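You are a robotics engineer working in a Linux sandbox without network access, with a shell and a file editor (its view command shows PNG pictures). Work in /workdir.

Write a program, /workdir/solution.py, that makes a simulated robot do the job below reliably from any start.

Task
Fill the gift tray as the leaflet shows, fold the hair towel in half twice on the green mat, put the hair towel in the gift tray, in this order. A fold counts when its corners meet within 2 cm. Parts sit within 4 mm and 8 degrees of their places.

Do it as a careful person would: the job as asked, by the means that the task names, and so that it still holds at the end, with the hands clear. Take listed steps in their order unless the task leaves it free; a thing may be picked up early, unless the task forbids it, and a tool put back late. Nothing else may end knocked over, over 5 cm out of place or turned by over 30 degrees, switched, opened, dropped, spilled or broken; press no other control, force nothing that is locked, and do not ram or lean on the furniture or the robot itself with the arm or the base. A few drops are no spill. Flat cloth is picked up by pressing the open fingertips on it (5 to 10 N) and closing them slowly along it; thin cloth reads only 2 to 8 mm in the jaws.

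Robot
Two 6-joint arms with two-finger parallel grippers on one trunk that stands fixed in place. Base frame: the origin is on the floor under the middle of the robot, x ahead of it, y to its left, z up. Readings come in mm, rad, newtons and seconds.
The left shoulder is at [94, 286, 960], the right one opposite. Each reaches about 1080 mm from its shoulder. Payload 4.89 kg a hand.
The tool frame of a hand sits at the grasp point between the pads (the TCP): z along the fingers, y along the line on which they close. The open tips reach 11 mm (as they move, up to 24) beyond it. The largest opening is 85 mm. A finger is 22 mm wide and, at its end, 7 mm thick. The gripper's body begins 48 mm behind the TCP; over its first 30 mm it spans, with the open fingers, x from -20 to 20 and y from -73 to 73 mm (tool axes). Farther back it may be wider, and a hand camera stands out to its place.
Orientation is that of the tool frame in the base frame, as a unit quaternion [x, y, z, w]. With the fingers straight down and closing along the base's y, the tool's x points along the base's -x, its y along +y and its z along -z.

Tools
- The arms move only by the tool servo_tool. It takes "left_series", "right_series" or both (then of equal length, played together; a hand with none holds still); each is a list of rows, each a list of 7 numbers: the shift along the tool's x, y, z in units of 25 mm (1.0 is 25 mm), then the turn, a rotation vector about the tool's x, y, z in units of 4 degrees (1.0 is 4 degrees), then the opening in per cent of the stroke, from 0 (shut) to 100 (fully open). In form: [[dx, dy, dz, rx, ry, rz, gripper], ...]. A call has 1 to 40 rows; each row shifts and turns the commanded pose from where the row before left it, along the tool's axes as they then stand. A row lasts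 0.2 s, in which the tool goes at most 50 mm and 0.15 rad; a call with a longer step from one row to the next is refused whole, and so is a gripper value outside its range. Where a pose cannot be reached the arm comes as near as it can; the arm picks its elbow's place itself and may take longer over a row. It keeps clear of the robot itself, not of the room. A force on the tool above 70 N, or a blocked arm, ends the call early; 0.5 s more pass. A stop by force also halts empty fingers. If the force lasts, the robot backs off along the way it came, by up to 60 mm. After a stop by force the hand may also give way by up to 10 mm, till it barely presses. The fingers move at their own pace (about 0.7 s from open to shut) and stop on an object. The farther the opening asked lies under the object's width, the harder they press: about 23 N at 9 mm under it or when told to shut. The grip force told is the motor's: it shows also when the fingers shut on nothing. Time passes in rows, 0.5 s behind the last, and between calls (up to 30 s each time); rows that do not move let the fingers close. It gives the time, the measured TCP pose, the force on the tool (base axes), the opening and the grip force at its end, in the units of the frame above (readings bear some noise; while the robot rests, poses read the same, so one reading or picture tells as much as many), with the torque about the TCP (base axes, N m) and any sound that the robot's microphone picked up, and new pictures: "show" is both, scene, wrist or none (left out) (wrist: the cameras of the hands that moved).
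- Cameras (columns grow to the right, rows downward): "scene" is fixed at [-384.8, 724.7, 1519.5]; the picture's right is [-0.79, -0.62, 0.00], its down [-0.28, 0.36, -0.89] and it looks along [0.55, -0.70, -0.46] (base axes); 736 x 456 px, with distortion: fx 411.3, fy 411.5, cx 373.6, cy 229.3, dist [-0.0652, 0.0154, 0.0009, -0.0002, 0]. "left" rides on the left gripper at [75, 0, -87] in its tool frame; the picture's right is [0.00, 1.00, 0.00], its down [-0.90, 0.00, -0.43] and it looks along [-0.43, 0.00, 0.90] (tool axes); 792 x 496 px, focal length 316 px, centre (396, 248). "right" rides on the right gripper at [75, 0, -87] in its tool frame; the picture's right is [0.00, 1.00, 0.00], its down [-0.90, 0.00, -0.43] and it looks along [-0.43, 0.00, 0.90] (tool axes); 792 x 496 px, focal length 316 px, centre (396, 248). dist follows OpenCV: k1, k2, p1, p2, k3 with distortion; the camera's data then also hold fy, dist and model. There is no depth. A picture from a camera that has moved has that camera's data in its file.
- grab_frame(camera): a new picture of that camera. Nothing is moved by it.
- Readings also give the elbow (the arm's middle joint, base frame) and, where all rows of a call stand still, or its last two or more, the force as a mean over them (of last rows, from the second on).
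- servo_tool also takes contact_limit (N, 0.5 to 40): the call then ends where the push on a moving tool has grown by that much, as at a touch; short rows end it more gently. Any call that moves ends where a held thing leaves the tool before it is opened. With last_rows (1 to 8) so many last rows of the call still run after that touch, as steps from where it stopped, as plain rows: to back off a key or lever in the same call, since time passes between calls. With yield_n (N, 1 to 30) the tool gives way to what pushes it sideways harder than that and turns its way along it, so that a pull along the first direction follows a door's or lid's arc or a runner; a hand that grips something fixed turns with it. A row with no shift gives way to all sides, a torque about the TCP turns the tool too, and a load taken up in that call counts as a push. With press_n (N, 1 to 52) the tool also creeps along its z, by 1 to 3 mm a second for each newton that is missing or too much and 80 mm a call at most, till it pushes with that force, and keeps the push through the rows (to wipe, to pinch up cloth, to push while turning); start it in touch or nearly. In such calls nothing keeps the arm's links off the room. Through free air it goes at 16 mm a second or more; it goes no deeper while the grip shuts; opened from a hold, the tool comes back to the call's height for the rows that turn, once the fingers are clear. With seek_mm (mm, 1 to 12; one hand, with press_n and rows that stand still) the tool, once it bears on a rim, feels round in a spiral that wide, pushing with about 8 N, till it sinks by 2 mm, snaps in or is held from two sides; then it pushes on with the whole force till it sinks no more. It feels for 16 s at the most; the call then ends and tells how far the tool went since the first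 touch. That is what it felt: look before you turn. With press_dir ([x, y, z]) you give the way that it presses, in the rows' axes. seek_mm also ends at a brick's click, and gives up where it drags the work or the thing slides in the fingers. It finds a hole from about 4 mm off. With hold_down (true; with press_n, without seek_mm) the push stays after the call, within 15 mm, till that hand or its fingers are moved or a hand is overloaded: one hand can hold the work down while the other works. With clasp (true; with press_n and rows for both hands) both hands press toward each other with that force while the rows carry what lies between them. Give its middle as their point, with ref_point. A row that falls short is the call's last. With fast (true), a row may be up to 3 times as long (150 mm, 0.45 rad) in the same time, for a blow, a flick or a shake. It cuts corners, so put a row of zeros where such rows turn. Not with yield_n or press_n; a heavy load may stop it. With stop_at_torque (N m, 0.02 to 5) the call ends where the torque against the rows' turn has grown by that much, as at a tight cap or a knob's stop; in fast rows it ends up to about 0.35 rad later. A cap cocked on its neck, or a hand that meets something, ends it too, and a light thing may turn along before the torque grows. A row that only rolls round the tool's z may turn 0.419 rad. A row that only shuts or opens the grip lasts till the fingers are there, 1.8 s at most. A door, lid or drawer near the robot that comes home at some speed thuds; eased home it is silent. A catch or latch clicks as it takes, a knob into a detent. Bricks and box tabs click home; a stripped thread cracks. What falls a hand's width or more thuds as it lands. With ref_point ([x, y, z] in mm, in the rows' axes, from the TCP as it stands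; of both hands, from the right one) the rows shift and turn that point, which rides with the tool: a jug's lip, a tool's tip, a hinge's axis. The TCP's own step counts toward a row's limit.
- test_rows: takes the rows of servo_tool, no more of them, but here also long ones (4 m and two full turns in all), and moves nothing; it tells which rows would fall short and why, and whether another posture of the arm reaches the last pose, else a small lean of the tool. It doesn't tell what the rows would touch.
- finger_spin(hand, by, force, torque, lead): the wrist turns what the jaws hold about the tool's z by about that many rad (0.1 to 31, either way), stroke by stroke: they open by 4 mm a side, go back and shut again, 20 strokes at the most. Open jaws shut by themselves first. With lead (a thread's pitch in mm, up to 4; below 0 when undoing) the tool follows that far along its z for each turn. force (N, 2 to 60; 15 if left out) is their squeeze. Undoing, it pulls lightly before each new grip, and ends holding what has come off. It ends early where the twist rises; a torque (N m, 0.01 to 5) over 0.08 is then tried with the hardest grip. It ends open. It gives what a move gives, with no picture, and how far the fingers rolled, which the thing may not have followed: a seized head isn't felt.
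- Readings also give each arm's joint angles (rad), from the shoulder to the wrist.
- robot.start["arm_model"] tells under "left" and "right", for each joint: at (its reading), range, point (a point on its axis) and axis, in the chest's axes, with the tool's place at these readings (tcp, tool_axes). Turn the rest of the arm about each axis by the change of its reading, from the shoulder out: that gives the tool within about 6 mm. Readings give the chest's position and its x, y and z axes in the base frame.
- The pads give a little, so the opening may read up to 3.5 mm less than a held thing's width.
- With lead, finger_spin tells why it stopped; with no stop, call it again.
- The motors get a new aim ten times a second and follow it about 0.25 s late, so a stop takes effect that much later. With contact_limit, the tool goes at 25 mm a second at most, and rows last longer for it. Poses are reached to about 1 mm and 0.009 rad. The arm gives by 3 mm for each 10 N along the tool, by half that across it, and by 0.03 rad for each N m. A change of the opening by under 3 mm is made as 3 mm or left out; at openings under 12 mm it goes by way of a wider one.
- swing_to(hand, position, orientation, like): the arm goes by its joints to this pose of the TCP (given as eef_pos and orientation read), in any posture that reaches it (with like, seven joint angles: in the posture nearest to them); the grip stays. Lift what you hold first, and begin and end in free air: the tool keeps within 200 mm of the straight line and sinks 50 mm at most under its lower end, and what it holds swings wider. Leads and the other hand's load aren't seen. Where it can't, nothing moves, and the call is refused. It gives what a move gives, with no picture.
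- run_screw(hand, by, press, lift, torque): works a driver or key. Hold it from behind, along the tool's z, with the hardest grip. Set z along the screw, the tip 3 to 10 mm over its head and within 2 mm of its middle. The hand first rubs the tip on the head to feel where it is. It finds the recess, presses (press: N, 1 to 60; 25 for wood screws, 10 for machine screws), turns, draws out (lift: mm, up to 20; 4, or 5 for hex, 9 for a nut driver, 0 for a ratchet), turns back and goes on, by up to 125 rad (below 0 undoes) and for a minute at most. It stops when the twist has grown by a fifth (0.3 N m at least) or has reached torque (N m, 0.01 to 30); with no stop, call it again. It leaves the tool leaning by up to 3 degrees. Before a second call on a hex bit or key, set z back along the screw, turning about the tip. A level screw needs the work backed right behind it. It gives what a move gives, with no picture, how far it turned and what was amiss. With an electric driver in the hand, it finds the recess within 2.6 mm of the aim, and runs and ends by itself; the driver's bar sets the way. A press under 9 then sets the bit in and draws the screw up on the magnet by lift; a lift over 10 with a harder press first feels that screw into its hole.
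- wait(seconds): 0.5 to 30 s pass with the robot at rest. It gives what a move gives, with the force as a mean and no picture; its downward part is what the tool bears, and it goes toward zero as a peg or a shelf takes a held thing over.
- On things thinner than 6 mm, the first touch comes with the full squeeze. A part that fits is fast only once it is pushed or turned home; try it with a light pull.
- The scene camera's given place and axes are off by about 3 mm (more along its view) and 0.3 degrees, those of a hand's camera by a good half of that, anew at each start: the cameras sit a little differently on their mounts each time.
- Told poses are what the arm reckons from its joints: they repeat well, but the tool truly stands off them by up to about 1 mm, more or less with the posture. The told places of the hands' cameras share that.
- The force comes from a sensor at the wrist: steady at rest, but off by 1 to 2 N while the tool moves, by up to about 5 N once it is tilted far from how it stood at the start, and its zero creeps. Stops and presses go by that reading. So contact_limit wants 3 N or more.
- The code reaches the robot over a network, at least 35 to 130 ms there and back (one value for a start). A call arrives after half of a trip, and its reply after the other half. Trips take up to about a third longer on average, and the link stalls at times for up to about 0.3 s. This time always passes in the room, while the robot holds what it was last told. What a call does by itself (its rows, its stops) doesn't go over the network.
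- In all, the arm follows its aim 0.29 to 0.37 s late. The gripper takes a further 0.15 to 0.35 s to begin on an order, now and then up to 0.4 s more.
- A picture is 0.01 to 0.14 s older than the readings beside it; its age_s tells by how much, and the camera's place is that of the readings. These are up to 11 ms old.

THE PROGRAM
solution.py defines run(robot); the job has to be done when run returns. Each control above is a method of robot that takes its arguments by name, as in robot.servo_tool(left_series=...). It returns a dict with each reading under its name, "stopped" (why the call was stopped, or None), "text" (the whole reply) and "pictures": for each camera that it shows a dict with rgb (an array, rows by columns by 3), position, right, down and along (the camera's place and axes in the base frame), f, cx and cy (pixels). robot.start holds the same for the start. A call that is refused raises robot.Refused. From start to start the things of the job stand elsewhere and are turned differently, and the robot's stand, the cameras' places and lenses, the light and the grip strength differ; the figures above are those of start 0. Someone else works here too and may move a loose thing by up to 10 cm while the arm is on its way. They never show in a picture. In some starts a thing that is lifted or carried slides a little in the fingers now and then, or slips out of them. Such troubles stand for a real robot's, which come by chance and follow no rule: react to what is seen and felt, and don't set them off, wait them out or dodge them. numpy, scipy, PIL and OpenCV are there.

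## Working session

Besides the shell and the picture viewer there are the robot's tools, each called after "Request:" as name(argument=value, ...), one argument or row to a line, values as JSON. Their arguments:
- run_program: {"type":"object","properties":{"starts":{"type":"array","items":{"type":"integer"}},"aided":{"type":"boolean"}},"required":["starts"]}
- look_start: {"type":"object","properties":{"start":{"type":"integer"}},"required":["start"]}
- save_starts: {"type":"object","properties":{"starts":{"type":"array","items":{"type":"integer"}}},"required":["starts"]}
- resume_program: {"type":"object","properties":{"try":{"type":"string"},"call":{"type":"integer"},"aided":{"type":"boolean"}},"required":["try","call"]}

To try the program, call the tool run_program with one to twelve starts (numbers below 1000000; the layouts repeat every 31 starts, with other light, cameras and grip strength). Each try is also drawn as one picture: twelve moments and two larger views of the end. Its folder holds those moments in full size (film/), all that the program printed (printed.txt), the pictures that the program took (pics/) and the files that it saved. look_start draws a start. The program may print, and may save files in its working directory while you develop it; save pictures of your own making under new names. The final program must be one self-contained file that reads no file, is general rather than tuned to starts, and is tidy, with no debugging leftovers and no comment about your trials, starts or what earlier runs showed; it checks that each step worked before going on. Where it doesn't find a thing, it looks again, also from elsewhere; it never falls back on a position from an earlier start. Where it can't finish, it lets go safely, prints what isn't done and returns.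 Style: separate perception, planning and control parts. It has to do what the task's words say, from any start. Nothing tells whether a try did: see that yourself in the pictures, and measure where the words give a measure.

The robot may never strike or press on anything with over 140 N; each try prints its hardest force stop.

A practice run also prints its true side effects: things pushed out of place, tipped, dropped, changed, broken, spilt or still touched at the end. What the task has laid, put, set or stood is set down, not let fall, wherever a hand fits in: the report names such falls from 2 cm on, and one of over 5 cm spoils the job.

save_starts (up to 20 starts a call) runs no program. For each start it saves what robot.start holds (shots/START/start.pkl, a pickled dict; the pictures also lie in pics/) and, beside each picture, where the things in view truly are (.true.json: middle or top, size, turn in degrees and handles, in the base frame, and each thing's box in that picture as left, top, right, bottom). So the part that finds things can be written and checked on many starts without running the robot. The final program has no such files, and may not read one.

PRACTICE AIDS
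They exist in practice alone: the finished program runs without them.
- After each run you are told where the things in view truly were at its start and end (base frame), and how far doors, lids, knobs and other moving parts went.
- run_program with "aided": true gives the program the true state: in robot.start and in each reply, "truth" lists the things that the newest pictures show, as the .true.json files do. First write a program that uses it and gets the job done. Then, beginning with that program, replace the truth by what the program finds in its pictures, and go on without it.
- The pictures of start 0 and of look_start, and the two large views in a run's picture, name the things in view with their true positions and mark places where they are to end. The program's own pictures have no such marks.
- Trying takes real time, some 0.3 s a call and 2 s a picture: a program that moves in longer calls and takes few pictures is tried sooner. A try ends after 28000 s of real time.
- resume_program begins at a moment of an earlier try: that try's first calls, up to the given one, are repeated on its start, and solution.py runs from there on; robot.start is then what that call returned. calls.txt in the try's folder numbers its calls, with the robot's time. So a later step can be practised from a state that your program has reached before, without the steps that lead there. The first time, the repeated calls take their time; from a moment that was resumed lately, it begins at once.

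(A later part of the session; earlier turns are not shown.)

```bash
cd /workdir && cat src/d_plan2.py src/e_control.py
```

```text
# Openings in mm with which a pinch takes the top layer of two, a single layer, and both layers of two.
NIP, PINCH, GRASP = 24.0, 47.0, 52.0


def finger_depth(axes, opening):
    """How far the lowest corner of the fingertips is under the grasp point."""
    return float(np.abs(axes[2]) @ [11, opening / 2 + 7, FINGER_TIP])


def pressed(grip):
    """The lowest pose to which a hand may go when it feels for the cloth."""
    return grip.raised(MAT_TOP + finger_depth(grip.R, PINCH) - 6)


def descents(grips):
    return {h: [grip.raised(SAFE), pressed(grip)] for h, grip in grips.items()}


@dataclass
class Spreading:
    """A hand's part in lifting the towel by two corners and trailing it on to a place, away (1) or back (-1)."""
    hand: str
    grip: Pose
    axes: np.ndarray
    place: Frame
    sense: float

    def way(self, half):
        """Where the towel is stretched, where the trailing starts, and the trailing itself."""
        profile = [(-60 * self.sense, 345), (-180, 277), (-152, 261), (-94, 223), (88, 50), (114, 35)]
        return [Pose(at(self.place.point(self.sense * u, SIDE[self.hand] * half), TABLE + height), self.axes)
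                for u, height in profile]

    def legs(self, half):
        """The whole way, from above the grip, for hands that start twice `half` apart."""
        return descents({self.hand: self.grip})[self.hand] + [self.grip.raised(SAFE), *self.way(half)[:2], self.way(half)[0], *self.way(197)]


def corner_pairs(cloth, place, held, missed):
    """Pairs of the outline's tips for the left and right hand, those likeliest to span an uppermost long edge first."""
    def doubt(pair):
        left, right = pair
        blunt = sum(max(corner.angle / DEG - 105, 0) for corner in pair)
        again = sum(length(left.tip - a) < 90 and length(right.tip - b) < 90 for a, b in held[-3:])
        misses = sum(length(corner.tip - xy) < 50 for corner in pair for xy in missed)
        striped = max(cloth.stripe_between(left.tip, right.tip) - 0.4, 0) / 0.6
        return (abs(length(left.tip - right.tip) - TOWEL_LENGTH) + 2.5 * blunt + 100 * misses
                - 90 * striped + again * (200 - 150 * striped))

    pairs = itertools.combinations(sorted(cloth.tips(), key=lambda corner: -place.local(corner.tip)[1]), 2)
    return sorted(((left, right) for left, right in pairs if length(left.tip - right.tip) > 150), key=doubt)


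def spreadings(room, place, sense, hand, corner, partner):
    """A hand's workable ways to take a corner, the best first: upright and shutting along the edge to be held."""
    along, across = sorted(corner.edges, key=lambda edge: -edge @ (partner.tip - corner.tip))
    spot = corner.tip + 31 * unit(along + unit(along + across) * (1.3 if corner.angle > 70 * DEG else 9))
    lining_up = wrap(place.yaw - SIDE[hand] * np.pi / 2 - bearing(along))
    turns = itertools.product((0, 20, -20, 45, -45, 70, -70, 90), (0, 14, -14, 26, -26, 38, -38, -48), (0, 180))
    for twist, tilt, about in sorted(turns, key=lambda t: abs(t[0]) + abs(t[1]) + t[2] / 20):
        yaw = bearing(along) + (SIDE[hand] * 90 + twist + about) * DEG
        axes = tool_axes(yaw, tilt * DEG)
        grip = Pose(at(spot, MAT_TOP + finger_depth(axes, PINCH)), axes)
        if not (room.clear_of_tray(grip) and room.allows_tracks(descents({hand: grip}), spare=room.SPARE)):
            continue
        for lean, aside in itertools.product((20, 32, 44, 54), (0, 25, -25, 55)):
            axes = swing(heading(place.yaw + SIDE[hand] * aside * DEG), lean * DEG) @ tool_axes(yaw + lining_up)
            spreading = Spreading(hand, grip, axes, place, sense)
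            if room.allows_legs({hand: spreading.legs(min(length(corner.tip - partner.tip) / 2 - 28, 160))}):
                yield spreading
                break


def plan_opening(room, place, pairs):
    """Both hands' parts for the first pair of corners that can be lifted, and half their distance at the start.

    The held edge is laid down on the side where it was picked up, or else it would stay turned over as a flap.
    """
    for left, right in pairs:
        side = np.sign(leftward(right.tip - left.tip) @ (left.outward + right.outward))
        for sense in (side, -side):
            options = [itertools.islice(spreadings(room, place, sense, *choice), 5)
                       for choice in (("left", left, right), ("right", right, left))]
            for both in itertools.product(*options):
                half = min(length(both[0].grip.p - both[1].grip.p) / 2, 160)
                if room.allows_legs({spreading.hand: spreading.legs(half) for spreading in both}):
                    return both, half
    return None


def plan_lengthwise_fold(room, sheet):
    """For each hand: a grip at the middle of a short edge, and ways that lift it and lay it down toward the robot."""
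    frame, grips, lifts, lays = sheet.frame, {}, {}, {}
    path = [(0, 30, 0, 1), (0, 120, 14, 0.45), (70, 172, 25, 0),
            (20, 145, 30, 0), (-20, 110, 38, 0), (-85, 45, 48, 0), (-105, 26.5, 50, 0)]
    for hand, end in zip(HANDS, (sheet.corners[2:], sheet.corners[:2])):
        spot = end.mean(0) - SIDE[hand] * 22 * frame.v + 4 * frame.u
        for (share, growth), tilt in itertools.product(((1.0, 0.0), (0.8, 0.022)), (8, 0, -8, 16, -16, 24, -24)):
            way = [Pose(at(spot + u * frame.u, TABLE + height), swing(frame.u, share * roll * DEG)
                        @ tool_axes(frame.yaw + (skew * TUNE['skew'] - SIDE[hand] * 90) * DEG, tilt * (1 + growth * roll) * DEG))
                   for u, height, roll, skew in path]
            if room.clear_of_tray(way[0]) and room.allows_legs(descents({hand: way[0]}), {hand: way}):
                grips[hand], lifts[hand], lays[hand] = way[0], way[1:3], way[3:]
                break
    if len(grips) < 2:
        raise Setback("the open towel is out of reach")
    return grips, lifts, lays


def plan_crosswise_fold(room, strip, leeway):
    """A hand, its grip near the strip's left end, the arc that carries it to the right end, and its way out.

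    The hand's tilt and the change of it on the way add up to `leeway` degrees at the most. None if that is too little.
    """
    left, right = strip.corners[2], strip.corners[1]
    frame = Frame(left, bearing(left - right) - np.pi / 2)
    tilts = sorted((abs(a) + abs(b - a), a, b) for a, b in itertools.product((0, 12, -12, 22, 32), repeat=2))
    for (awkward, first, last), hand, back in itertools.product(tilts, room.nearest(strip.frame.o), (0, 1)):
        if awkward > leeway:
            break
        axes, final = (tool_axes(frame.yaw + back * np.pi, (-1) ** back * tilt * DEG) for tilt in (first, last))
        grip = Pose(at(frame.point(-34, -TUNE['reach']), TABLE + 32), axes)
        end = Pose(at(right - 34 * frame.u + TUNE['short'] * frame.v, TABLE + 44), swing(frame.v, 45 * DEG) @ final)
        if not (room.clear_of_tray(grip) and room.allows({hand: pressed(grip)}) and room.allows({hand: end})):
            continue
        arc = [grip.toward(end, (1 - np.cos(a)) / 2).shifted(130 * np.sin(a) * UP) for a in np.linspace(0, np.pi, 13)[1:]]
        out = [end.shifted(at(-40 * frame.v, rise)) for rise in (14, 50)] + [Pose(at(end.p, SAFE), final)]
        if room.allows_legs(descents({hand: grip}), {hand: arc + out}):
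            return hand, grip, arc, out
    return None


def spatula(yaw, roll, tilt=0.0):
    """Fingers that shut along a heading and point back along it by `roll`, so that one lies under the other."""
    return swing(heading(yaw), -roll * DEG) @ tool_axes(yaw - np.pi / 2, tilt * DEG)


def towing(spine, tray, tilt):
    """Ways that tow the folded towel by its spine: up to the tray's side, over its wall, down in the bay, and away."""
    gate = tray.point(BAY, -185)
    run = length(gate - spine.o)
    handles = [spine.o, spine.point(0, 0.1 * run), gate - 0.4 * run * tray.v + 0.12 * ((gate - spine.o) @ tray.u) * tray.u, gate]
    approach, tail, cross, z = [], spine.point(0, -120), TUNE['cross'], TUNE['z']
    for share in np.linspace(0, 1, 11)[1:]:
        head = np.array([(1 - share) ** 3, 3 * share * (1 - share) ** 2, 3 * share ** 2 * (1 - share), share ** 3]) @ handles
        tail = head - 120 * unit(head - tail)
        rise = max(0.0, 2 * share - 1)
        approach.append(Pose(at(head, TABLE + 50 + (z - 50) * rise),
                             spatula(bearing(head - tail), 45 + (cross - 45) * rise, tilt * min(1.0, 2 * share))))
    along = tray.yaw + np.pi / 2
    over = [Pose(at(tray.point(BAY, v), TABLE + z), spatula(along, cross, tilt)) for v in (-100, 100)]
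    down, *out = (Pose(at(tray.point(BAY, v), TRAY_FLOOR + height), spatula(along, 35, tilt / 2))
                  for v, height in ((88, 38), (103, 68), (113, 135)))
    return approach, over, [down], out


def plan_stowing(room, packet, tray):
    """A hand, its pose just before the folded towel's spine, and the ways that tow it into the bay."""
    spine = Frame(packet.corners[2:].mean(0), packet.frame.yaw)
    ready = Pose(at(spine.point(0, TUNE['gap']), MAT_TOP + 42), spatula(spine.yaw + np.pi / 2, 45))
    for tilt, hand in itertools.product((0, 10, 20, 30), HANDS):
        ways = towing(spine, tray, tilt)
        if room.allows_legs(descents({hand: ready}), *({hand: way} for way in ways)):
            return hand, ready, ways
    return None


def plan_place(mat):
    """The place for the open towel: across the robot, on the mat, and as near to the middle of the reach as it can be."""
    square = mat if abs(wrap(mat.yaw)) < 55 * DEG else mat.facing([1.0, 0.0], np.pi / 2)
    extent = np.abs(square.local(mat.corners(MAT_SIZE))).max(0)
    slack = np.maximum(extent - [TOWEL_WIDTH / 2, TOWEL_LENGTH / 2 + 6], 0)
    place = square.moved(*np.clip(square.local([793.0, 0.0]), -slack, [slack[0], 0]))
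    return Frame(place.o + 10 * mat.u * (slack.min() == 0), place.yaw)


def plan_strip_place(room, strip, mat):
    """The nearest frame on the mat at which the strip could be folded with ease, and the leeway needed there."""
    size = strip.sides[[0, 2]]
    moves = itertools.product(range(-100, 41, 20), range(-48, 49, 12), (0, 15, -15))
    frames = [strip.frame.moved(u, v, angle * DEG) for u, v, angle in sorted(moves, key=lambda m: length(m * np.array([1, 1, 6])))]
    room_on_mat = np.maximum(MAT_SIZE, TOWEL_LENGTH + 12)
    frames = [frame for frame in frames if mat.holds(frame.corners(size), room_on_mat).all()
              and mat.holds(frame.corners(size * [1, 0.7]), MAT_SIZE).all()]
    for leeway, frame in itertools.product((12, 22, 44), frames):
        if plan_crosswise_fold(room, Sheet(frame.corners(size)), leeway):
            return frame, leeway
    raise Setback("the folded towel cannot be brought within reach")


def plan_slide(room, start, goal):
    """A hand, and the poses between which its spread fingers push the cloth from one frame to another."""
    for tilt, hand, about in itertools.product((0, 15, 30), room.nearest((start.o + goal.o) / 2), (0, 180)):
        axes = tool_axes(start.yaw + about * DEG, (-1) ** (about > 0) * tilt * DEG)
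        first = Pose(at(start.o, TABLE + 75), axes)
        last = Pose(at(goal.o, TABLE + 75), turn(UP, wrap(goal.yaw - start.yaw)) @ axes)
        if room.allows_legs(descents({hand: first}), {hand: [pressed(last), last.raised(SAFE)]}):
            return hand, first, last
    raise Setback("the towel is out of reach")


# ================================================================= control

class Hands:
    """Turns poses in the base frame into servo rows and keeps the latest readings."""

    GIVE = 0.3  # mm that the arm yields along the tool for each newton

    def __init__(self, robot, room):
        self.robot, self.room = robot, room
        self.reply = robot.start
        self.aim = {h: self.pose(h) for h in HANDS}
        self.jaws = {h: min(self.opening(h), STROKE) for h in HANDS}
        self.camera_error = {h: np.zeros(3) for h in HANDS}
        self.gains = {}

    def pose(self, hand):
        return Pose(np.array(self.reply[hand + "_eef_pos"], float),
                    Rotation.from_quat(self.reply[hand + "_orientation"]).as_matrix())

    def opening(self, hand):
        return float(self.reply[hand + "_opening"])

    def force(self, hand):
        return np.array(self.reply[hand + "_wrist_force"], float)

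    def view(self, hand):
        picture = grab(self, hand)["pictures"][hand]
        settings = picture, self.opening(hand), self.pose(hand).R @ self.camera_error[hand]
        if self.gains.get(hand) is None and self.room.mat is not None:
            self.gains[hand] = white_balance(View(*settings), self.room.mat)
        return View(*settings, self.gains.get(hand))

    def rows(self, hand, poses, openings):
        rows, now = [], self.aim[hand]
        for pose, opening in zip(poses, openings):
            shift = now.R.T @ (pose.p - now.p) / 25.0
            spin = Rotation.from_matrix(now.R.T @ pose.R).as_rotvec(degrees=True) / 4.0
            rows.append([float(v) for v in (*shift, *spin, np.clip(opening / STROKE * 100, 0, 100))])
            now = pose
        return rows

    def play(self, tracks, jaws=None, **options):
        """Run the tracks, with one opening or one for each row in `jaws`; False if they were stopped."""
        if not self.room.allows_tracks(tracks, self.aim):
            raise Setback("the arms cannot take that way")
        count = len(next(iter(tracks.values())))
        jaws = {h: np.broadcast_to((jaws or {}).get(h, self.jaws[h]), count) for h in tracks}
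        for first in range(0, count, 40):
            part = slice(first, first + 40)
            series = {h + "_series": self.rows(h, tracks[h][part], jaws[h][part]) for h in tracks}
            self.reply = self.robot.servo_tool(**series, **options)
            for hand in tracks:
                aim, now = tracks[hand][part][-1], self.pose(hand)
                if "press_n" in options:
                    aim = now.shifted(-self.GIVE * options["press_n"] * UP)
                elif self.reply["stopped"] or length(aim.p - now.p) > 2.5 or aim.angle_to(now) > 0.02:
                    aim = now
                self.aim[hand], self.jaws[hand] = aim, float(jaws[hand][part][-1])
            if self.reply["stopped"]:
                return False
        return True

    def tracks(self, ways, speed, eased=False):
        return make_tracks({h: [self.aim[h], *way] for h, way in ways.items()}, speed, eased)

    def move(self, ways, speed=240.0, jaws=None, eased=False, **options):
        """Go through each hand's waypoints; anything that stops the hands on the way is a setback."""
        if not self.play(self.tracks(ways, speed, eased), jaws, **options):
            raise Setback(self.reply["stopped"])

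    def feel(self, hand, goal, limit, speed=25.0):
        """Go toward a pose till the hand meets something; True if it did."""
        return not self.play(self.tracks({hand: [goal]}, speed), contact_limit=limit)

    def set_jaws(self, openings, rows=1, rest=2):
        """Change the openings over so many rows, with the hands at rest."""
        jaws = {h: np.r_[np.linspace(self.jaws[h], v, rows + 1)[1:], [v] * rest] for h, v in openings.items()}
        return self.play({h: [self.aim[h]] * (rows + rest) for h in openings}, jaws)

    def travel(self, choices, jaws=None):
        """Go to the first of the given sets of goals that can be reached, with any other hand out of the way."""
        room = self.room
        rests = {h: room.rest(h) for h in HANDS}
        idle = {h: rest for h, rest in rests.items() if length(self.aim[h].p - rest.p) > 5}
        for goals in choices:
            if not room.allows({**rests, **goals}, room.SPARE / 2):
                continue
            legs = [room.route(self.aim, {**idle, **goals})]
            if None in legs:
                legs = [room.route(self.aim, rests), room.route(rests, goals)]
            if None not in legs:
                if not all(self.play(tracks, jaws) for tracks in legs):
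                    raise Setback(self.reply["stopped"])
                return goals
        raise Setback("no way to get there")

    def look(self, target, height, yaws, hands=HANDS, slants=(0, 10, 20, 30, 40), lead=12.0, jaws=None):
        """A view of a point on the table, as straight from above as the arms allow."""
        choices = [{h: viewpoint(target, height, yaw, slant * DEG, lead * DEG)}
                   for slant in slants for h in self.room.nearest(target, hands) for yaw in yaws]
        hand, = self.travel(choices, jaws)
        return self.view(hand)

    def calibrate(self, hand, spot, height):
        """Find the camera's offset on its mount: it changes sides when the hand turns round under it."""
        ahead = bearing(spot - self.room.arms[hand].base[:2])
        views, axes = [], []
        for side in (1, -1):
            yaws = ahead + side * np.array([90, 70, 110]) * DEG
            views.append(self.look(spot, height, yaws, [hand], slants=[0], lead=0.0))
            axes.append(self.pose(hand).R[:2, :2])
        shift = view_shift(*views, Frame(spot, ahead), 0.4 * height)
        if shift is not None:
            self.camera_error[hand][:2] += np.linalg.solve(axes[0] - axes[1], shift)

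    def pinch(self, hand, lean):
        """Press the open fingers on the cloth and shut them, the one toward `lean` staying put; True if they hold."""
        start, opening = self.aim[hand], self.jaws[hand]
        jaws = np.r_[np.linspace(opening, 0, 11)[1:], 0, 0]
        shut = opening - np.maximum(np.r_[opening, jaws[:-1]], 10)
        self.play({hand: [start.shifted(at(lean, 0.0) * gone / 2) for gone in shut]}, {hand: jaws},
                  press_n=7, press_dir=[float(v) for v in -start.R[2]])
        return self.holds_cloth(hand)

    def holds_cloth(self, hand):
        return self.jaws[hand] == 0 and 1.5 < self.opening(hand) < 19
```

```bash
cd /workdir && cat src/f_tray.py src/g_towel.py src/h_run.py
```

```text
# ================================================================= the job

class Bench:
    """Finds the mat and the tray, and keeps the room's record of them up to date."""

    def __init__(self, hands):
        self.hands, self.room = hands, hands.room

    def survey(self):
        """Find the mat and the tray from high above, tilting the cameras further where they are not seen."""
        hands, views = self.hands, []
        for height, tilt in ((440, 12), (480, 30), (480, -10)):
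            goals = {h: Pose(at(hands.aim[h].p, TABLE + height), tool_axes(0.0, tilt * DEG)) for h in HANDS}
            near = {h: goal.toward(self.room.rest(h).raised(goal.p[2]), 0.5) for h, goal in goals.items()}
            hands.travel([goals, near], jaws=dict.fromkeys(HANDS, 0.0))
            views += [hands.view(h) for h in HANDS]
            found = find_mat_and_tray(views)
            if found:
                self.room.mat, self.room.tray = found
                return
        raise Setback("the mat and the tray are not to be seen")

    def look_at_tray(self, hands=HANDS):
        """A view of the tray's front row and the parts before it, which also brings the tray's frame up to date."""
        for attempt in range(3):
            tray = self.room.tray
            view = self.hands.look(tray.point(WELL_ROW - 10, 0), 340, tray.yaw + np.array([0, 2, 1, -1]) * 90 * DEG, hands)
            tray = fit_tray(view, tray, 18.0)
            if tray:
                self.room.tray = tray
                return view
            self.survey()
        raise Setback("the tray is not to be seen")


class Filler:
    """Puts the bottles and the soap into the tray's front row."""

    LOOK_HEIGHT = 255.0

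    def __init__(self, hands, bench):
        self.hands, self.bench, self.room = hands, bench, hands.room
        self.hand = None
        self.places = {}

    def fill(self):
        self.take_stock()
        self.choose_hand()
        self.hands.calibrate(self.hand, self.room.tray.point(WELL_ROW, 0), self.LOOK_HEIGHT)
        for part in PARTS:
            retry(self.hands, 5, lambda: self.put_in(part))

    def take_stock(self):
        view = self.bench.look_at_tray()
        for part in PARTS:
            self.places[part] = find_part(view, part, self.room.tray.moved(WELL_ROW, 0), (360, 560))

    def choose_hand(self):
        """The hand whose base is nearest to the farthest of the places to be reached."""
        tray, arms = self.room.tray, self.room.arms
        ends = tray.point(WELL_ROW, np.array([-150, 150]))
        self.hand = min(HANDS, key=lambda h: np.linalg.norm(ends - arms[h].base[:2], axis=1).max())

    def seat(self, part):
        return self.room.tray.moved(WELL_ROW, part.seat)

    def look_down(self, xy, yaws):
        return self.hands.look(xy, self.LOOK_HEIGHT, yaws, [self.hand], slants=(0, 8, 16), lead=0.0)

    def along_row(self):
        """The two ways to hold the hand across the row, the one nearer to its present turn first."""
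        facing = bearing(-self.hands.aim[self.hand].R[:, 0])
        return sorted(self.room.tray.yaw + np.array([90, -90]) * DEG, key=lambda yaw: abs(wrap(yaw - facing)))

    def put_in(self, part):
        place = self.locate(part)
        if self.is_seated(part, place):
            return
        self.pick(part, place)
        self.insert(part)
        seat = self.seat(part)
        self.places[part] = find_part(self.look_down(seat.o, self.along_row()), part, seat, (120, 120), TRAY_FLOOR)
        if not self.is_seated(part, self.places[part]):
            raise Setback(f"the {part.name} does not sit in its place")

    def is_seated(self, part, place):
        seat = self.seat(part)
        return (place is not None and length(place.o - seat.o) < 4
                and (part.hue is not None or abs(wrap(place.yaw - seat.yaw, np.pi)) < 8 * DEG))

    def locate(self, part):
        """The part's place as seen from straight above it."""
        for attempt in range(5):
            known = self.places[part]
            if known:
                place = find_part(self.look_down(known.o, self.along_row()), part, known, (240, 240))
                self.places[part] = place
                if place and length(place.o - known.o) < 12:
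                    return place
            if not self.places[part]:
                self.take_stock()
        raise Setback(f"the {part.name} is not to be seen")

    def pick(self, part, place):
        hands, hand = self.hands, self.hand
        if part.hue is None:
            width, grip = SOAP_SIZE[0], TABLE + SOAP_SIZE[2] - 14 + FINGER_TIP
            yaws = place.yaw + np.array([90, -90]) * DEG
        else:
            width, grip = 2 * BOTTLE_RADIUS, TABLE + BOTTLE_HEIGHT - 24
            yaws = self.along_row()[0] + np.arange(-180, 180, 15) * DEG
        opening = width + 13
        others = [p.o for other, p in self.places.items() if p and other is not part and other.hue is not None]
        yaws = sorted(yaws, key=lambda yaw: abs(wrap(yaw - self.along_row()[0]))
                      - min(finger_room(place.o, yaw, opening, others), 10))
        above = hands.travel([{hand: Pose(at(place.o, grip + 65), tool_axes(yaw))} for yaw in yaws], {hand: opening})[hand]
        now = find_part(hands.view(hand), part, place, (240, 240))
        if now and length(now.o - place.o) > 13:
            self.places[part] = now
            raise Setback(f"the {part.name} has moved")
        hands.move({hand: [above.raised(grip + 40)]})
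        if hands.feel(hand, above.raised(grip), 6):
            raise Setback(f"the fingers met something above the {part.name}")
        hands.set_jaws({hand: width - 12}, rows=3, rest=3)
        if abs(hands.opening(hand) - width + 1.5) > 4:
            raise Setback(f"the {part.name} is not in the jaws")
        self.hang = grip - TABLE
        hands.move({hand: [above.raised(TABLE + 105 + self.hang)]}, 150)

    def insert(self, part):
        hands, hand = self.hands, self.hand
        view = self.look_down(self.seat(part).o, self.along_row())
        tray = fit_tray(view, self.room.tray)
        if not tray:
            raise Setback("the tray has moved")
        self.room.tray = tray
        down = Pose(at(self.seat(part).o, TRAY_FLOOR + self.hang), tool_axes(self.along_row()[0]))
        hands.move({hand: [down.raised(hands.aim[hand].p[2]), down.raised(WELL_RIM + self.hang + 10)]}, 150)
        hands.view(hand)
        for limit in (4, 6, 8):
            hands.feel(hand, down.shifted([0, 0, -2]), limit, 15)
            high = hands.pose(hand).p[2] - down.p[2]
            if high > 3: note('down', part.name, round(high, 1), hands.force(hand), hands.reply['stopped'] and hands.reply['stopped'][:90])
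            if high < 8:
                break
        hands.set_jaws({hand: hands.opening(hand) + 12}, rows=2)
        hands.move({hand: [hands.aim[hand].raised(SAFE)]}, 150)


class Folder:
    """Spreads the towel, folds it twice and tows it into the tray, going by what it looks like after each step."""

    LOOK_HEIGHT = 450.0
    OPEN = (TOWEL_WIDTH, TOWEL_LENGTH), (13, 22)
    STRIP = (TOWEL_WIDTH / 2 + 5, TOWEL_LENGTH + 5), (12, 22)
    PACKET = (TOWEL_WIDTH / 2 + 7, TOWEL_LENGTH / 2 + 9), (14, 14)

    def __init__(self, hands, bench):
        self.hands, self.bench, self.room = hands, bench, hands.room
        self.place = plan_place(self.room.mat)
        self.watcher = self.room.nearest(self.place.o)[0]
        self.expected = self.room.mat.o
        self.away = self.place.u
        self.held, self.missed = [], []
        self.share = 0.0
        self.leeway = 12

    def calibrate(self):
        corners = self.room.mat.corners(np.array(MAT_SIZE) - 120)
        spot = min(corners, key=lambda xy: length(xy - self.room.arms[self.watcher].base[:2]))
        self.hands.calibrate(self.watcher, spot, self.LOOK_HEIGHT)

    def inspect(self, layers=1):
        """The towel's outline, from more than one place where a first view does not hold all of it."""
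        views, target = [], self.expected
        for attempt in range(4):
            views.append(self.hands.look(target, self.LOOK_HEIGHT + 20 * attempt, [self.place.yaw], [self.watcher],
                                         slants=(10, 17, 24, 32, 40), lead=10.0, jaws=dict.fromkeys(HANDS, 0.0)))
            cloth = Cloth(views, self.room.mat, MAT_TOP + layers * LAYER / 2 + 1,
                          lambda xy: ~self.room.tray.holds(xy, np.add(TRAY_SIZE, 10)))
            if cloth.found and cloth.hidden.mean() < 0.01:
                break
            target = cloth.outline[cloth.hidden].mean(0) if cloth.found else self.room.mat.point(0, 150 * (-1) ** attempt)
        if not cloth.found:
            raise Setback("the towel is not to be seen")
        self.expected = cloth.centre
        return cloth

    def step(self):
        """Do what the towel's present shape calls for; True once it has been taken to the tray."""
        cloth = self.inspect()
        sheet = cloth.sheet(self.away)
        note_cloth(self, cloth, sheet)
        if sheet and sheet.measures(*self.PACKET):
            return self.stow(sheet)
        if sheet and sheet.measures(*self.STRIP):
            self.fold_crosswise(sheet)
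        elif sheet and sheet.measures(*self.OPEN):
            self.fold_lengthwise(sheet)
        else:
            self.open_out(cloth)
        return False

    def take(self, grips, height, openings, lean=(0.0, 0.0)):
        """Pinch the cloth at each grip, feeling for it from a height; each opening is tried in turn."""
        hands = self.hands
        hands.travel([{h: grip.shifted(height * UP) for h, grip in grips.items()}], dict.fromkeys(grips, openings[0]))
        for hand, grip in grips.items():
            hands.feel(hand, pressed(grip), 4)
        for hand, grip in grips.items():
            further = list(openings[1:])
            while not hands.pinch(hand, lean):
                note_held(self, f'MISS {hand[0]} {hands.opening(hand)}')
                if not further:
                    self.missed.append(grip.p[:2])
                    raise Setback("the fingers did not get hold of the towel")
                hands.set_jaws({hand: NIP}, rest=1)
                hands.move({hand: [grip.raised(hands.aim[hand].p[2] + 20)]}, 100)
                hands.set_jaws({hand: further.pop(0)}, rest=1)
                hands.feel(hand, pressed(grip), 4)
        self.missed = []

    def slide(self, start, goal):
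        """Push the towel over the mat with two fingertips."""
        hands = self.hands
        hand, first, last = plan_slide(self.room, start, goal)
        hands.travel([{hand: first}], {hand: 70})
        note_held(self, f'slide {hand[0]} {start.local(goal.o).round()} {wrap(goal.yaw - start.yaw) / DEG:.0f}')
        hands.feel(hand, pressed(first), 3)
        hands.move({hand: [last.raised(hands.aim[hand].p[2])]}, 70, eased=True,
                   press_n=3, press_dir=[float(v) for v in -first.R[2]])
        hands.move({hand: [hands.aim[hand].raised(SAFE)]}, 120)
        self.expected = goal.o

    def open_out(self, cloth):
        """Lift the towel by two corners, stretch the cloth between them and trail it on to the mat."""
        hands, place = self.hands, self.place
        pairs = corner_pairs(cloth, place, self.held, self.missed)
        astray = length(cloth.centre - place.o) > 40
        plan = plan_opening(self.room, place, pairs[:1] if astray else pairs[:5])
        if plan is None and astray:
            return self.slide(Frame(cloth.centre, place.yaw), place)
        if plan is None:
            raise Setback("no two corners of the towel can be reached")
        both, half = plan

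        def ways(half, part):
            return {spreading.hand: spreading.way(half)[part] for spreading in both}

        share = cloth.area / (TOWEL_WIDTH * TOWEL_LENGTH)
        doubled = share < 0.66 and share < self.share + 0.06
        self.take({spreading.hand: spreading.grip for spreading in both}, 45, (NIP, PINCH) if doubled else (PINCH, GRASP))
        self.share = 0.0 if doubled else share
        note('nip' * doubled, end='')
        note_open(self, both)
        hands.move({spreading.hand: [spreading.grip.raised(SAFE)] for spreading in both}, 150)
        hands.move(ways(half, np.s_[:1]), 150, eased=True)
        hands.play(hands.tracks(ways(197, np.s_[:1]), 12), contact_limit=3.5)
        half = min(length(hands.pose("left").p - hands.pose("right").p) / 2 - 2, 195)
        note_held(self, f'half {half:.0f}')
        hands.move(ways(half, np.s_[1:2]), 150, eased=True)
        hands.move(ways(half, np.s_[2:]), 130, eased=True)
        self.held.append([hands.aim[h].p[:2] for h in HANDS])
        self.expected, self.away = place.o, place.u
        hands.set_jaws(dict.fromkeys(HANDS, 30), rest=1)
        hands.move({h: [hands.aim[h].shifted(at(-20 * self.place.u, 90))] for h in HANDS}, 150)

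    def fold_lengthwise(self, sheet):
        """Lift the towel by its long middle line, so that the halves hang together, and lay them down."""
        hands, away = self.hands, sheet.frame.u
        grips, lifts, lays = plan_lengthwise_fold(self.room, sheet)
        self.take(grips, 12, (PINCH, GRASP))
        self.held, self.share = [[lays[h][-1].p[:2] for h in HANDS]] * 2, 1.0
        note_held(self, 'f1')
        hands.move(lifts, 120, eased=True)
        hands.move(lays, 120, eased=True)
        hands.set_jaws(dict.fromkeys(HANDS, 16), rest=1)
        hands.move({h: [hands.aim[h].shifted(at(-35 * away, 12)), hands.aim[h].shifted(at(-45 * away, 80))]
                    for h in HANDS}, 100)
        self.expected = sheet.frame.point(-37, 0)

    def fold_crosswise(self, strip):
        """Carry the left end of the strip over to the right one and let its flap fall forward."""
        hands = self.hands
        plan = plan_crosswise_fold(self.room, strip, self.leeway)
        if plan is None:
            goal, self.leeway = plan_strip_place(self.room, strip, self.room.mat)
            if length(goal.o - strip.frame.o) > 1 or goal.yaw != strip.frame.yaw:
                self.leeway += 10
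                return self.slide(strip.frame, goal)
            plan = plan_crosswise_fold(self.room, strip, self.leeway)
        hand, grip, arc, out = plan
        self.held, self.share = [], 1.0
        self.take({hand: grip}, 14, [GRASP], -strip.frame.v)
        note_held(self, f'f2 {hand[0]}{np.degrees(np.arccos(min(1, -grip.R[2, 2]))):.0f}>{np.degrees(np.arccos(min(1, -out[-1].R[2, 2]))):.0f}')
        hands.move({hand: arc}, 130, eased=True)
        hands.play({hand: [arc[-1].shifted(rise * UP) for rise in (0, 3, 6, 6)]}, {hand: [20, 30, 30, 30]})
        hands.move({hand: out}, 100)
        self.expected = strip.frame.point(0, -TOWEL_LENGTH / 4)

    def stow(self, packet):
        """Take the folded towel by its spine and tow it over the tray's wall into the bay."""
        hands, opening, onward = self.hands, 42.0, packet.frame.v
        self.bench.look_at_tray()
        tray = self.room.tray
        lined_up = abs(wrap(packet.frame.yaw - tray.yaw)) < 30 * DEG and self.room.mat.holds(packet.corners, np.add(MAT_SIZE, 10)).all()
        plan = lined_up and plan_stowing(self.room, packet, tray)
        if not plan:
            self.slide(packet.frame, Frame(self.room.mat.point(tray.u @ (tray.o - self.room.mat.o), 0), tray.yaw))
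            self.away = tray.u
            return False
        hand, ready, ways = plan
        hands.travel([{hand: ready}], {hand: opening})
        hands.feel(hand, ready.shifted(-16 * UP), 3, 20)
        hands.move({hand: [hands.aim[hand].shifted(at(-28 * onward, 1))]}, 60)
        jaws = np.r_[np.linspace(opening, 0, 7)[1:], 0, 0, 0]
        shut = opening - np.maximum(np.r_[opening, jaws[:-1]], 12)
        hands.play({hand: [hands.aim[hand].shifted(at(-0.354 * gone * onward, -0.27 * gone)) for gone in shut]}, {hand: jaws})
        note_held(self, f'spine {hand[0]}')
        if hands.opening(hand) < 4:
            raise Setback("the fingers did not get hold of the folded towel")
        for way, speed in zip(ways, (100, 100, 60)):
            hands.move({hand: way}, speed, eased=True)
            note_rel(self, hand)
        end = hands.aim[hand]
        hands.play({hand: [end.shifted(rise * UP) for rise in (0, 2, 4, 4)]}, {hand: [20, 24, 24, 24]})
        hands.move({hand: ways[-1]}, 100)
        self.expected = tray.point(BAY, 0)
        return True

    def lay_back(self):
        """After a setback: trail what is still held on to the mat, let go and rise."""
        hands = self.hands
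        for hand in HANDS:
            if hands.holds_cloth(hand) and hands.aim[hand].p[2] > TABLE + 60:
                spot = self.place.point(60, SIDE[hand] * 100)
                hands.move({hand: [Pose(at(spot, TABLE + 45), tool_axes(self.place.yaw - SIDE[hand] * 45 * DEG, 20 * DEG))]}, 130)
            if hands.aim[hand].p[2] < SAFE:
                hands.set_jaws({hand: 35})
                hands.move({hand: [hands.aim[hand].raised(SAFE)]}, 100)
        self.expected = self.place.o


def retry(hands, times, step):
    """Run a step till it works; between tries the hands let go and rise."""
    for left in reversed(range(times)):
        try:
            return step()
        except Setback as setback:
            note('SETBACK', setback)
            let_go(hands)
            if not left:
                raise


def let_go(hands):
    for hand in HANDS:
        if hands.aim[hand].p[2] < SAFE:
            hands.set_jaws({hand: hands.opening(hand) + 12})
            hands.move({hand: [hands.aim[hand].raised(SAFE)]}, 100)


def run(robot):
    hands = Hands(robot, Room(robot.start))
    bench = Bench(hands)
    bench.survey()
    Filler(hands, bench).fill()
```

```bash
cd /workdir && for f in dev/note.py dev/x2.py dev/x4head.py dev/x4.py dev/b.sh dev/bv.sh dev/dry.py dev/dry4.py dev/model.py dev/t_run.py dev/pics.sh dev/last.sh; do echo "#### $f"; cut -c1-260 $f; done; nproc; free -g; ls runs | tail -20
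```

```text
#### dev/note.py
TUNE = dict(skew=18, reach=38.5, short=55, gap=20, cross=0, z=95)
LOG = []
def note(*a, **k): print(*a, **k)
def truth_corners(f):
    t = [t for t in f.hands.dbg.get('truth') or [] if 'towel' in t['name']]
    return np.array(t[0]['own_corners']) if t else None
def rel(c, frame):
    q = frame.local(c); return q, round(max(length(a - b) for a in q for b in q))
def note_cloth(f, cloth, sheet):
    c = truth_corners(f); s = f"t{f.hands.reply['time']:.0f} a{cloth.area / 272 / 415:.2f} {getattr(cloth, 'dbg', '')} {sheet.sides.round().astype(int).tolist() if sheet else ''}"
    if c is not None and sheet:
        q, S = rel(c, sheet.frame); k = sheet.frame.local(sheet.corners)
        if sheet.sides[2] < 300: q = q[np.argsort(c[:, 2])]; s += f' S{S} {(q - k[1]).round().astype(int).tolist()}'
        elif sheet.sides[0] < 200: q = q[np.argsort(c[:, 2] + 100 * (q[:, 1] > 0))]; s += f' {(q - k[[1, 1, 2, 2]]).round().astype(int).tolist()}'
        else: s += f' {[(q[np.linalg.norm(q - p, axis=1).argmin()] - p).round().astype(int).tolist() for p in k]}'
    print(s.replace(', ', ','))
def note_held(f, tag): print(' ', tag, [f.hands.opening(h) for h in HANDS if f.hands.jaws[h] == 0 and f.hands.opening(h) > 0.5], end=';')
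def note_rel(f, hand): pass
def grab(hands, hand):
    hands.dbg = hands.robot.grab_frame(camera=hand); return hands.dbg
def note_open(f, both):
    c = truth_corners(f); k = [] if c is None else [(int(np.linalg.norm(c[:, :2] - b.grip.p[:2], axis=1).argmin()), int(np.linalg.norm(c[:, :2] - b.grip.p[:2], axis=1).min())) for b in both]
    note_held(f, f"open{both[0].sense:+.0f} {k}".replace(', ', ','))
def note_fail(*a): pass
#### dev/x2.py
def closeups(f, xy, yaws, hs=HANDS, height=270):
    hands = f.hands
    try:
        hands.look(xy, height, yaws, hs, slants=(0, 10, 20, 30), lead=5.0)
        h = min(hs, key=lambda h: length(hands.aim[h].p[:2] - xy)); side = hands.aim[h].R[:, 1]
        for s in (1, -1):
            g = hands.aim[h].shifted(s * 60 * side)
            if hands.room.allows_tracks(hands.tracks({h: [g]}, 200), hands.aim): hands.move({h: [g]}); hands.view(h); break
    except Setback as e: print('no closeup', e)
def run(robot):
    hands = Hands(robot, Room(robot.start)); bench = Bench(hands); bench.survey()
    if FILL:
        try: Filler(hands, bench).fill()
        except Setback as e: print('GAVE UP', e)
    f = Folder(hands, bench); f.calibrate()
    force = [FORCE and int(hands.room.mat.o[0] * 7 + robot.start['left_eef_pos'][0] * 10) % 2 + 1]
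    f2, stow = f.fold_crosswise, f.stow
    def wrap_(fn, k):
        def g(sheet):
            closeups(f, sheet.frame.o, [f.place.yaw], [f.watcher], 300 if k == 1 else 250)
            if force[0] == k:
                force[0] = 0; print(' FORCED', end=''); f.open_out(f.inspect()); return False
            return fn(sheet)
        return g
    f.fold_crosswise, f.stow = wrap_(f2, 1), wrap_(stow, 2)
    for k in range(STEPS):
        try:
            if hands.reply['time'] > TMAX: break
            if f.step():
                t = hands.room.tray; closeups(f, t.point(BAY, 0), t.yaw + np.array([0, 2, 1, -1]) * 90 * DEG)
                c = truth_corners(f); q, S = rel(c[np.argsort(c[:, 2])], t.moved(BAY, 0)); print('TRAY S', S, q.round().astype(int).tolist(), np.sort(c[:, 2]))
                break
        except Setback as e:
            print('SETBACK', str(e)[:90])
            try: f.lay_back()
            except Setback as e: print('LAYBACK', e); break
#### dev/x4head.py
KEYS = __KEYS__
def variant(robot): return int(np.argmin([length(np.array(robot.start['left_eef_pos']) - q) for q in KEYS]))
def tcorners(robot): return np.array([t for t in robot.grab_frame(camera='scene')['truth'] if 'towel' in t['name']][0]['own_corners'])
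def quick_flat(robot):
    hands = Hands(robot, Room(robot.start)); room = hands.room; room.mat = Frame(np.array([775., -155]), 0.); room.tray = room.mat.moved(55, 390)
    f = Folder(hands, Bench(hands)); f.bench.look_at_tray = lambda *a: None
    c = np.array([t for t in robot.start['truth'] if 'towel' in t['name']][0]['own_corners'])
    G = {'left': Pose(at(c[2][:2] + [-14, -4], 770), tool_axes(-30 * DEG, 22 * DEG)), 'right': Pose(at(c[1][:2] + [-12, 12], 770), tool_axes(10 * DEG, 5 * DEG))}
    f.take(G, 18, (38, 47))
    def go(pts, v): hands.move({h: [Pose(np.array([x, -155 + SIDE[h] * w, z]), tool_axes(-SIDE[h] * 45 * DEG, 20 * DEG)) for x, z, w in pts] for h in HANDS}, v, eased=True)
    hands.move({h: [g.raised(850)] for h, g in G.items()}); go([(740, 1070, 150), (560, 1030, 188)], 150); go([(640, 1003, 188), (700, 965, 188), (885, 790, 188), (905, 775, 188)], 130)
    hands.set_jaws(dict.fromkeys(HANDS, 30), rest=1); hands.move({h: [hands.aim[h].shifted([-20, 0, 90])] for h in HANDS}, 150)
    return f
def true_sheet(robot, f):
    hands = f.hands; hands.travel([{h: hands.room.rest(h) for h in HANDS}]); c = tcorners(robot)[:, :2]
    return Sheet(c + 2 * np.sign(c - c.mean(0)))
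def show(robot, tag, c0=None):
    c = tcorners(robot); q = (c[:, :2] - c[0, :2]); print(tag, q[1:].round().astype(int).tolist(), 'z', c[:, 2].astype(int).tolist(), 'at', c[0, :2].astype(int).tolist()); return c
#### dev/x4.py
def run(robot):
    k = variant(robot); f = quick_flat(robot); hands = f.hands
    f.fold_lengthwise(true_sheet(robot, f)); hands.travel([{h: hands.room.rest(h) for h in HANDS}]); c = tcorners(robot)
    print('V', k, 'f1', (c[1] - c[0])[:2], (c[2] - c[3])[:2])
    mode, roll, tipz, sz = [('old', 45, 29, 29), ('clean', 45, 29, 29), ('clean', 20, 36, 29), ('clean', 0, 38, 29), ('clean', -20, 38, 29), ('clean', 0, 38, 32),
        ('clean', 45, 29, 32), ('clean', -20, 38, 32), ('push', 0, 38, 29), ('push', 0, 32, 29), ('push', -20, 36, 29), ('push', 20, 34, 29)][k]
    left, right = np.maximum(c[2], c[3])[:2] + 2, np.array([max(c[0, 0], c[1, 0]), min(c[0, 1], c[1, 1])]) + [2, -2]
    F = Frame(left, bearing(left - right) - np.pi / 2); h = 'right'; axes = tool_axes(F.yaw)
    grip = Pose(at(F.point(-34, -38.5), TABLE + 32), axes); f.take({h: grip}, 14, [GRASP], -F.v); r0 = hands.opening(h)
    R = swing(F.v, roll * DEG) @ axes; end = Pose(at(right - 34 * F.u + 72 * F.v, TABLE + tipz) - FINGER_TIP * R[:, 2], R)
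    hands.move({h: [grip.toward(end, (1 - np.cos(a)) / 2).shifted(130 * np.sin(a) * UP) for a in np.linspace(0, np.pi, 13)[1:]]}, 130, eased=True)
    print(mode, roll, tipz, sz, 'read', r0, hands.opening(h), 'F', hands.force(h)[2])
    if mode == 'old':
        hands.play({h: [end.shifted(r * UP) for r in (0, 3, 6, 6)]}, {h: [20, 30, 30, 30]}); hands.move({h: [end.shifted(at(-40 * F.v, r)) for r in (14, 50)]}, 100)
    if mode == 'clean':
        hands.play({h: [end.shifted(r * UP) for r in (0, 4, 8, 8 + abs(roll) / 6, 8 + abs(roll) / 6)]}, {h: [20, 34, 44, 44, 44]}); hands.move({h: [hands.aim[h].shifted(-25 * R[:, 2] + 25 * UP)]}, 100)
    if mode == 'push':
        hands.play({h: [end.shifted(-x * at(F.v, 0)) for x in (0, 5, 12, 18, 20)]}, {h: [20, 34, 46, 50, 50]}); hands.move({h: [hands.aim[h].shifted(at(-75 * F.v, 0)), hands.aim[h].shifted(at(-85 * F.v, 40))]}, 80)
    hands.set_jaws({h: hands.jaws[h]}, rest=1); hands.view(h); show(robot, ' rel')
    S = tool_axes(F.yaw + np.pi / 2); mid = right - 70 * F.u
    a, b = (Pose(at(mid + s * F.v, TABLE + sz + 19), S) for s in (135, -5))
    hands.travel([{h: a.shifted(30 * UP)}], {h: 56}); hands.view(h); hands.move({h: [a]}, 80); hands.move({h: [b]}, 80, eased=True); print(' F', hands.force(h), end=''); hands.move({h: [b.shifted(60 * UP)]})
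    show(robot, ' swept'); hands.look(mid + 100 * F.v, 260, [0.], [h], jaws={h: 0})
#### dev/b.sh
# build solution.py from src/ (+ dev/note.py + extra debug files)
cd /workdir; cat src/*.py dev/note.py "$@" > solution.py; python3 -m py_compile solution.py; date
#### dev/bv.sh
# build with variant keys (starts 0,31,...,341)
cd /workdir; bash dev/b.sh dev/x4head.py "$@"; python3 - <<'P'
import pickle
K=[pickle.load(open(f'shots/{31*k}/start.pkl','rb'))['left_eef_pos'] for k in range(12)]
s=open('solution.py').read().replace('__KEYS__',repr(K)); open('solution.py','w').write(s)
P
#### dev/dry.py
"""towel steps on a fake robot, ideal shapes, all layouts"""
import sys,time; sys.path.insert(0,'dev')
from fake import Fake; from truth import things
exec(open('solution.py').read())
Fake.grab_frame=lambda s,camera: {**s.st,'pictures':s.start['pictures']}
Hands.view=lambda s,h:None; view_shift=lambda *a:None; Bench.look_at_tray=lambda s,*a:None
Hands.pinch=lambda s,h,l:(s.set_jaws({h:0}),True)[1]
Hands.feel=lambda s,h,g,l,speed=25: s.move({h:[g.shifted(5*UP)]})
log=[]; note_held=lambda f,t:log.append(t)
tl=lambda R:round(np.degrees(np.arccos(min(1,-R[2,2]))))
note_open=lambda f,b:log.append(f'o{b[0].sense:+.0f}'+'/'.join(f'{tl(x.grip.R)},{tl(x.axes)}' for x in b))
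_look=Hands.look
def look(s,*a,**k):
    _look(s,*a,**k); h=(k.get('hands') or a[3])[0]; log.append(f"L{h[0]}{np.degrees(np.arccos(min(1,-s.aim[h].R[2,2]))):.0f}")
Hands.look=look
WHY=[]
_al=Room.allows
def why(s,poses,spare):
    for h,p in poses.items():
        if s.body(h,p,spare) is None:
            tag=f"{h[0]}{p.p.round().astype(int).tolist()}"; m,s.mat=s.mat,None; b=s.body(h,p,spare); s.mat=m
            if b is not None:
                H=b[...,2]-TABLE; U=m.local(b)[...,0]; e=s.RADII[:,None]-np.minimum(np.maximum(.87*(236-U)+.49*H,H-268),510-U); return f'{tag} leaflet seg{e.max(1).argmax()} by {e.max():.0f}'
            r=s.arms[h].solve(p)
            return tag+(' reach' if r is None or r[0][2]<.17+.04*spare else ' cam' if (p.p+p.R@[75,0,-95])[2]<TABLE+52 else f' joint{r[0].round(1)}')
    return 'gap '+str([p.p.round().astype(int).tolist() for p in poses.values()])
def al(s,p,spare=0.):
    ok=_al(s,p,spare)
    if not ok: WHY.append(why(s,p,spare))
    return ok
Room.allows=al
class C:
    area=40000
    def __init__(s,c,m=None): s.c=c; s.m=m; s.centre=(c.min(0)+c.max(0))/2
    stripe_between=lambda s,a,b:0
    def tips(s): m=s.c.mean(0) if s.m is None else s.m; return [Corner(p,np.array([heading(bearing(m-p)+a) for a in(-.7,.7)]),1.5) for p in s.c]
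class S2:
    area=100000
    def __init__(s,W,ks): s.t=[Sheet(W.corners((272,415))).corner(k) for k in ks]; s.centre=W.o
    stripe_between=lambda s,a,b:0
    def tips(s): return s.t
done=set()
def note_fail(a,p,e):
    if V: print('  F',a,p.o.round(),e,sorted({w for w in WHY if '[480' not in w},key=lambda w:int(w.split()[-1]) if 'by' in w else 9 if 'cam' in w else 50)[:5])
    WHY.clear()
import os; V=os.environ.get('V')
for i in map(int,sys.argv[1:]) if sys.argv[1:] else range(31):
    T=things(i); m=T.get('green mat') or dict(top=[855,175],yaw=0); M=Frame(np.array(m['top'][:2],float),m['yaw']*DEG+np.pi/2)
    r=Fake(i); hands=Hands(r,Room(r.start)); b=Bench(hands); hands.room.mat=M; hands.room.tray=M.moved(55,390); t=time.time(); WHY.clear()
    try: f=Folder(hands,b)
    except Setback as e: print(i,e,[w for w in WHY if "[480" not in w][-14:]); continue
    W=f.place; log.clear()
    full=(*M.o,M.yaw) not in done; done.add((*M.o,M.yaw))
    def see(xy): hands.look(xy,450,[W.yaw],[f.watcher],slants=(10,17,24,32,40),lead=10)
    heap=np.array(T['hair towel']['own_corners'])[1:,:2]; St={}
    _slide=f.slide
    def slide(a,b): _slide(a,b); St['to']=b; St['by']=b.o-a.o
    f.slide=slide
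    def again(fn,arg,nxt):
        St.clear(); fn(arg)
        if St: see(f.expected); arg=nxt(St.copy()); St.clear(); fn(arg); assert not St,'slid twice'
        return arg
    def folds():
        strip=again(f.fold_crosswise,Sheet(W.moved(-34,0).corners((140,420))),lambda s:Sheet(s['to'].corners((140,420))))
        see(f.expected); again(f.stow,Sheet(strip.frame.moved(0,-102).corners((140,215))),lambda s:Sheet(s['to'].corners((140,215))))
    steps=[lambda:see(M.o),lambda:again(f.open_out,C(heap),lambda s:C(heap+s['by']))]
    if full: steps=[f.calibrate]+steps+[lambda:see(W.o),lambda:f.open_out(C(np.array([W.point(130,205),W.point(130,-205),W.point(-110,90),W.point(-110,-90)]))),lambda:see(W.o),
        lambda:f.open_out(S2(W,(0,3))),lambda:f.open_out(S2(W,(1,2))),lambda:f.fold_lengthwise(Sheet(W.corners((272,415)))),lambda:see(W.point(-37,0)),folds]
    bad=False
    for k,s in enumerate(steps):
        WHY.clear()
        try: s()
        except (Setback,AssertionError) as e: log.append(f'\n   <<{k} {str(e)[:14]}: {[w for w in WHY if '[480' not in w][:1]} .. {WHY[-1:]}>>'); bad=True
    if full or bad: print(i,M.o,round(M.yaw/DEG),W.o.round(),' '.join(x for x in log if x[:4] not in('open','half','f1') and x[0]!='L'),f'{time.time()-t:.0f}s')
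#### dev/dry4.py
import sys; sys.path.insert(0,'dev')
from fake import Fake; from truth import things
exec(open('solution.py').read())
Hands.view=lambda s,h:None
Hands.pinch=lambda s,h,l:(s.set_jaws({h:0}),True)[1]
Hands.feel=lambda s,h,g,l,speed=25: s.move({h:[g.shifted(5*UP)]})
for k in map(int,sys.argv[1:]):
    seq=[np.array([[656, -368, 747], [929, -358, 751], [921, 45, 753], [649, 49, 745.]])]+[np.array([[820, -362, 745], [824, -366, 751], [815, 44, 756], [811, 48, 746.]])]*20
    tcorners=lambda r:seq.pop(0); variant=lambda r:k
    r=Fake(0); r.start['truth']=list(things(0).values()); run(r)
#### dev/model.py
MODEL = {"left": {"at": [-0.24958, 0.08587, 0.0, 1.67115, 1.75702, 1.57149, -0.25203], "range": [[-2.96706, 2.96706], [-1.65806, 1.95477], [0.0, 0.0], [0.03491, 2.86234], [-1.15192, 4.76475], [-2.96706, 2.96706], [-3.05433, 3.05433]], "point": [[60.0, 420.0, 0
#### dev/t_run.py
"""top views with detection for the inspections of runs: t_run.py [-s scale] [-c cols] RUN[:first[:last]] ..."""
import sys,glob,re; sys.path.insert(0,'dev')
exec(open('solution.py').read()); note=lambda *a:None
from load import load; from truth import things; from mont import mont
def draw(v,M,C,size=(480,640),step=1.6,away=None):
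    P=v.plan(M,size,MAT_TOP+5,step); im=np.clip(P.rgb*P.seen[...,None],0,255).astype(np.uint8)[::-1,::-1,::-1].copy()
    px=lambda p:((np.array(size[::-1])/2-M.local(p)[...,::-1])/step).round().astype(np.int32)
    if not C.found: return im
    cv2.polylines(im,[px(C.outline)],True,(0,0,255),1)
    for c in C.tips():
        for e in c.edges: cv2.line(im,tuple(px(c.tip)),tuple(px(c.tip+30*e)),(255,0,0),2)
        cv2.putText(im,str(round(c.angle/DEG)),tuple(px(c.tip+14*c.outward)-[8,-4]),0,0.4,(255,255,255),1)
    S=C.sheet(M.u)
    for k,(a,b) in enumerate(corner_pairs(C,M,[],[])[:1]): cv2.line(im,tuple(px(a.tip)),tuple(px(b.tip)),(255,0,255),1); cv2.putText(im,f'{C.stripe_between(a.tip,b.tip):.2f} {length(a.tip-b.tip):.0f}',(200,16),0,0.5,(255,255,255),1)
    if S: cv2.polylines(im,[px(S.corners)],True,(0,255,0),1)
    return im
def matof(s):
    m=things(s%31).get('green mat') or dict(top=[855,175],yaw=0); return Frame(np.array(m['top'][:2],float),m['yaw']*DEG+np.pi/2)
def looks(run):
    r=glob.glob(f'runs/{run}')[0]; M=matof(int(r.split('start')[1])); W=plan_place(M); out=[]
    for f in sorted(glob.glob(r+'/pics/*[tl].json')):
        d=load(f)
        if d['position'][2]>TABLE+420 and d['position'][2]<TABLE+530 and abs(wrap(bearing(d['right'])-W.yaw-np.pi/2))<.1 and int(f.split('/')[-1][:3])>9: out.append((f,d))
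    return M,W,out
if __name__=='__main__':
    a=sys.argv[1:]; o=dict(s=1.0,c=4)
    while a[0][0]=='-': o[a[0][1]]=float(a[1]); a=a[2:]
    ims=[];L=[]
    for spec in a:
        run,*rng=spec.split(':'); M,W,out=looks(run)
        for f,d in out[slice(*(int(x) if x else None for x in rng+['']))] if rng else out:
            v=View(d,0,0,white_balance(View(d,0),M)); C=Cloth([v],M,MAT_TOP+4,lambda xy:~M.moved(55,390).holds(xy,(278,278))); ims.append(draw(v,W,C)); L.append(run[-3:]+' '+f.split('/')[-1][:3])
    mont(ims,'view/a.png',int(o['c']),o['s'],L)
#### dev/pics.sh
# usage: pics.sh cols scale [rundir]
cd /workdir; date; d=${3:-$(bash dev/last.sh)}; python3 dev/mont.py view/a.png $1 $2 $(ls $d/pics/*.png | grep -v 000_)
#### dev/last.sh
ls -d /workdir/runs/* | sort -t/ -k4 -n | tail -${1:-1}
2
               total        used        free      shared  buff/cache   available
Mem:               3           0           3           0           0           3
Swap:              0           0           0
037_start2
037_start20
037_start24
037_start28
037_start3
037_start6
037_start7
037_start8
038_start0
038_start124
038_start155
038_start186
038_start217
038_start248
038_start279
038_start31
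038_start310
038_start341
038_start62
038_start93
```

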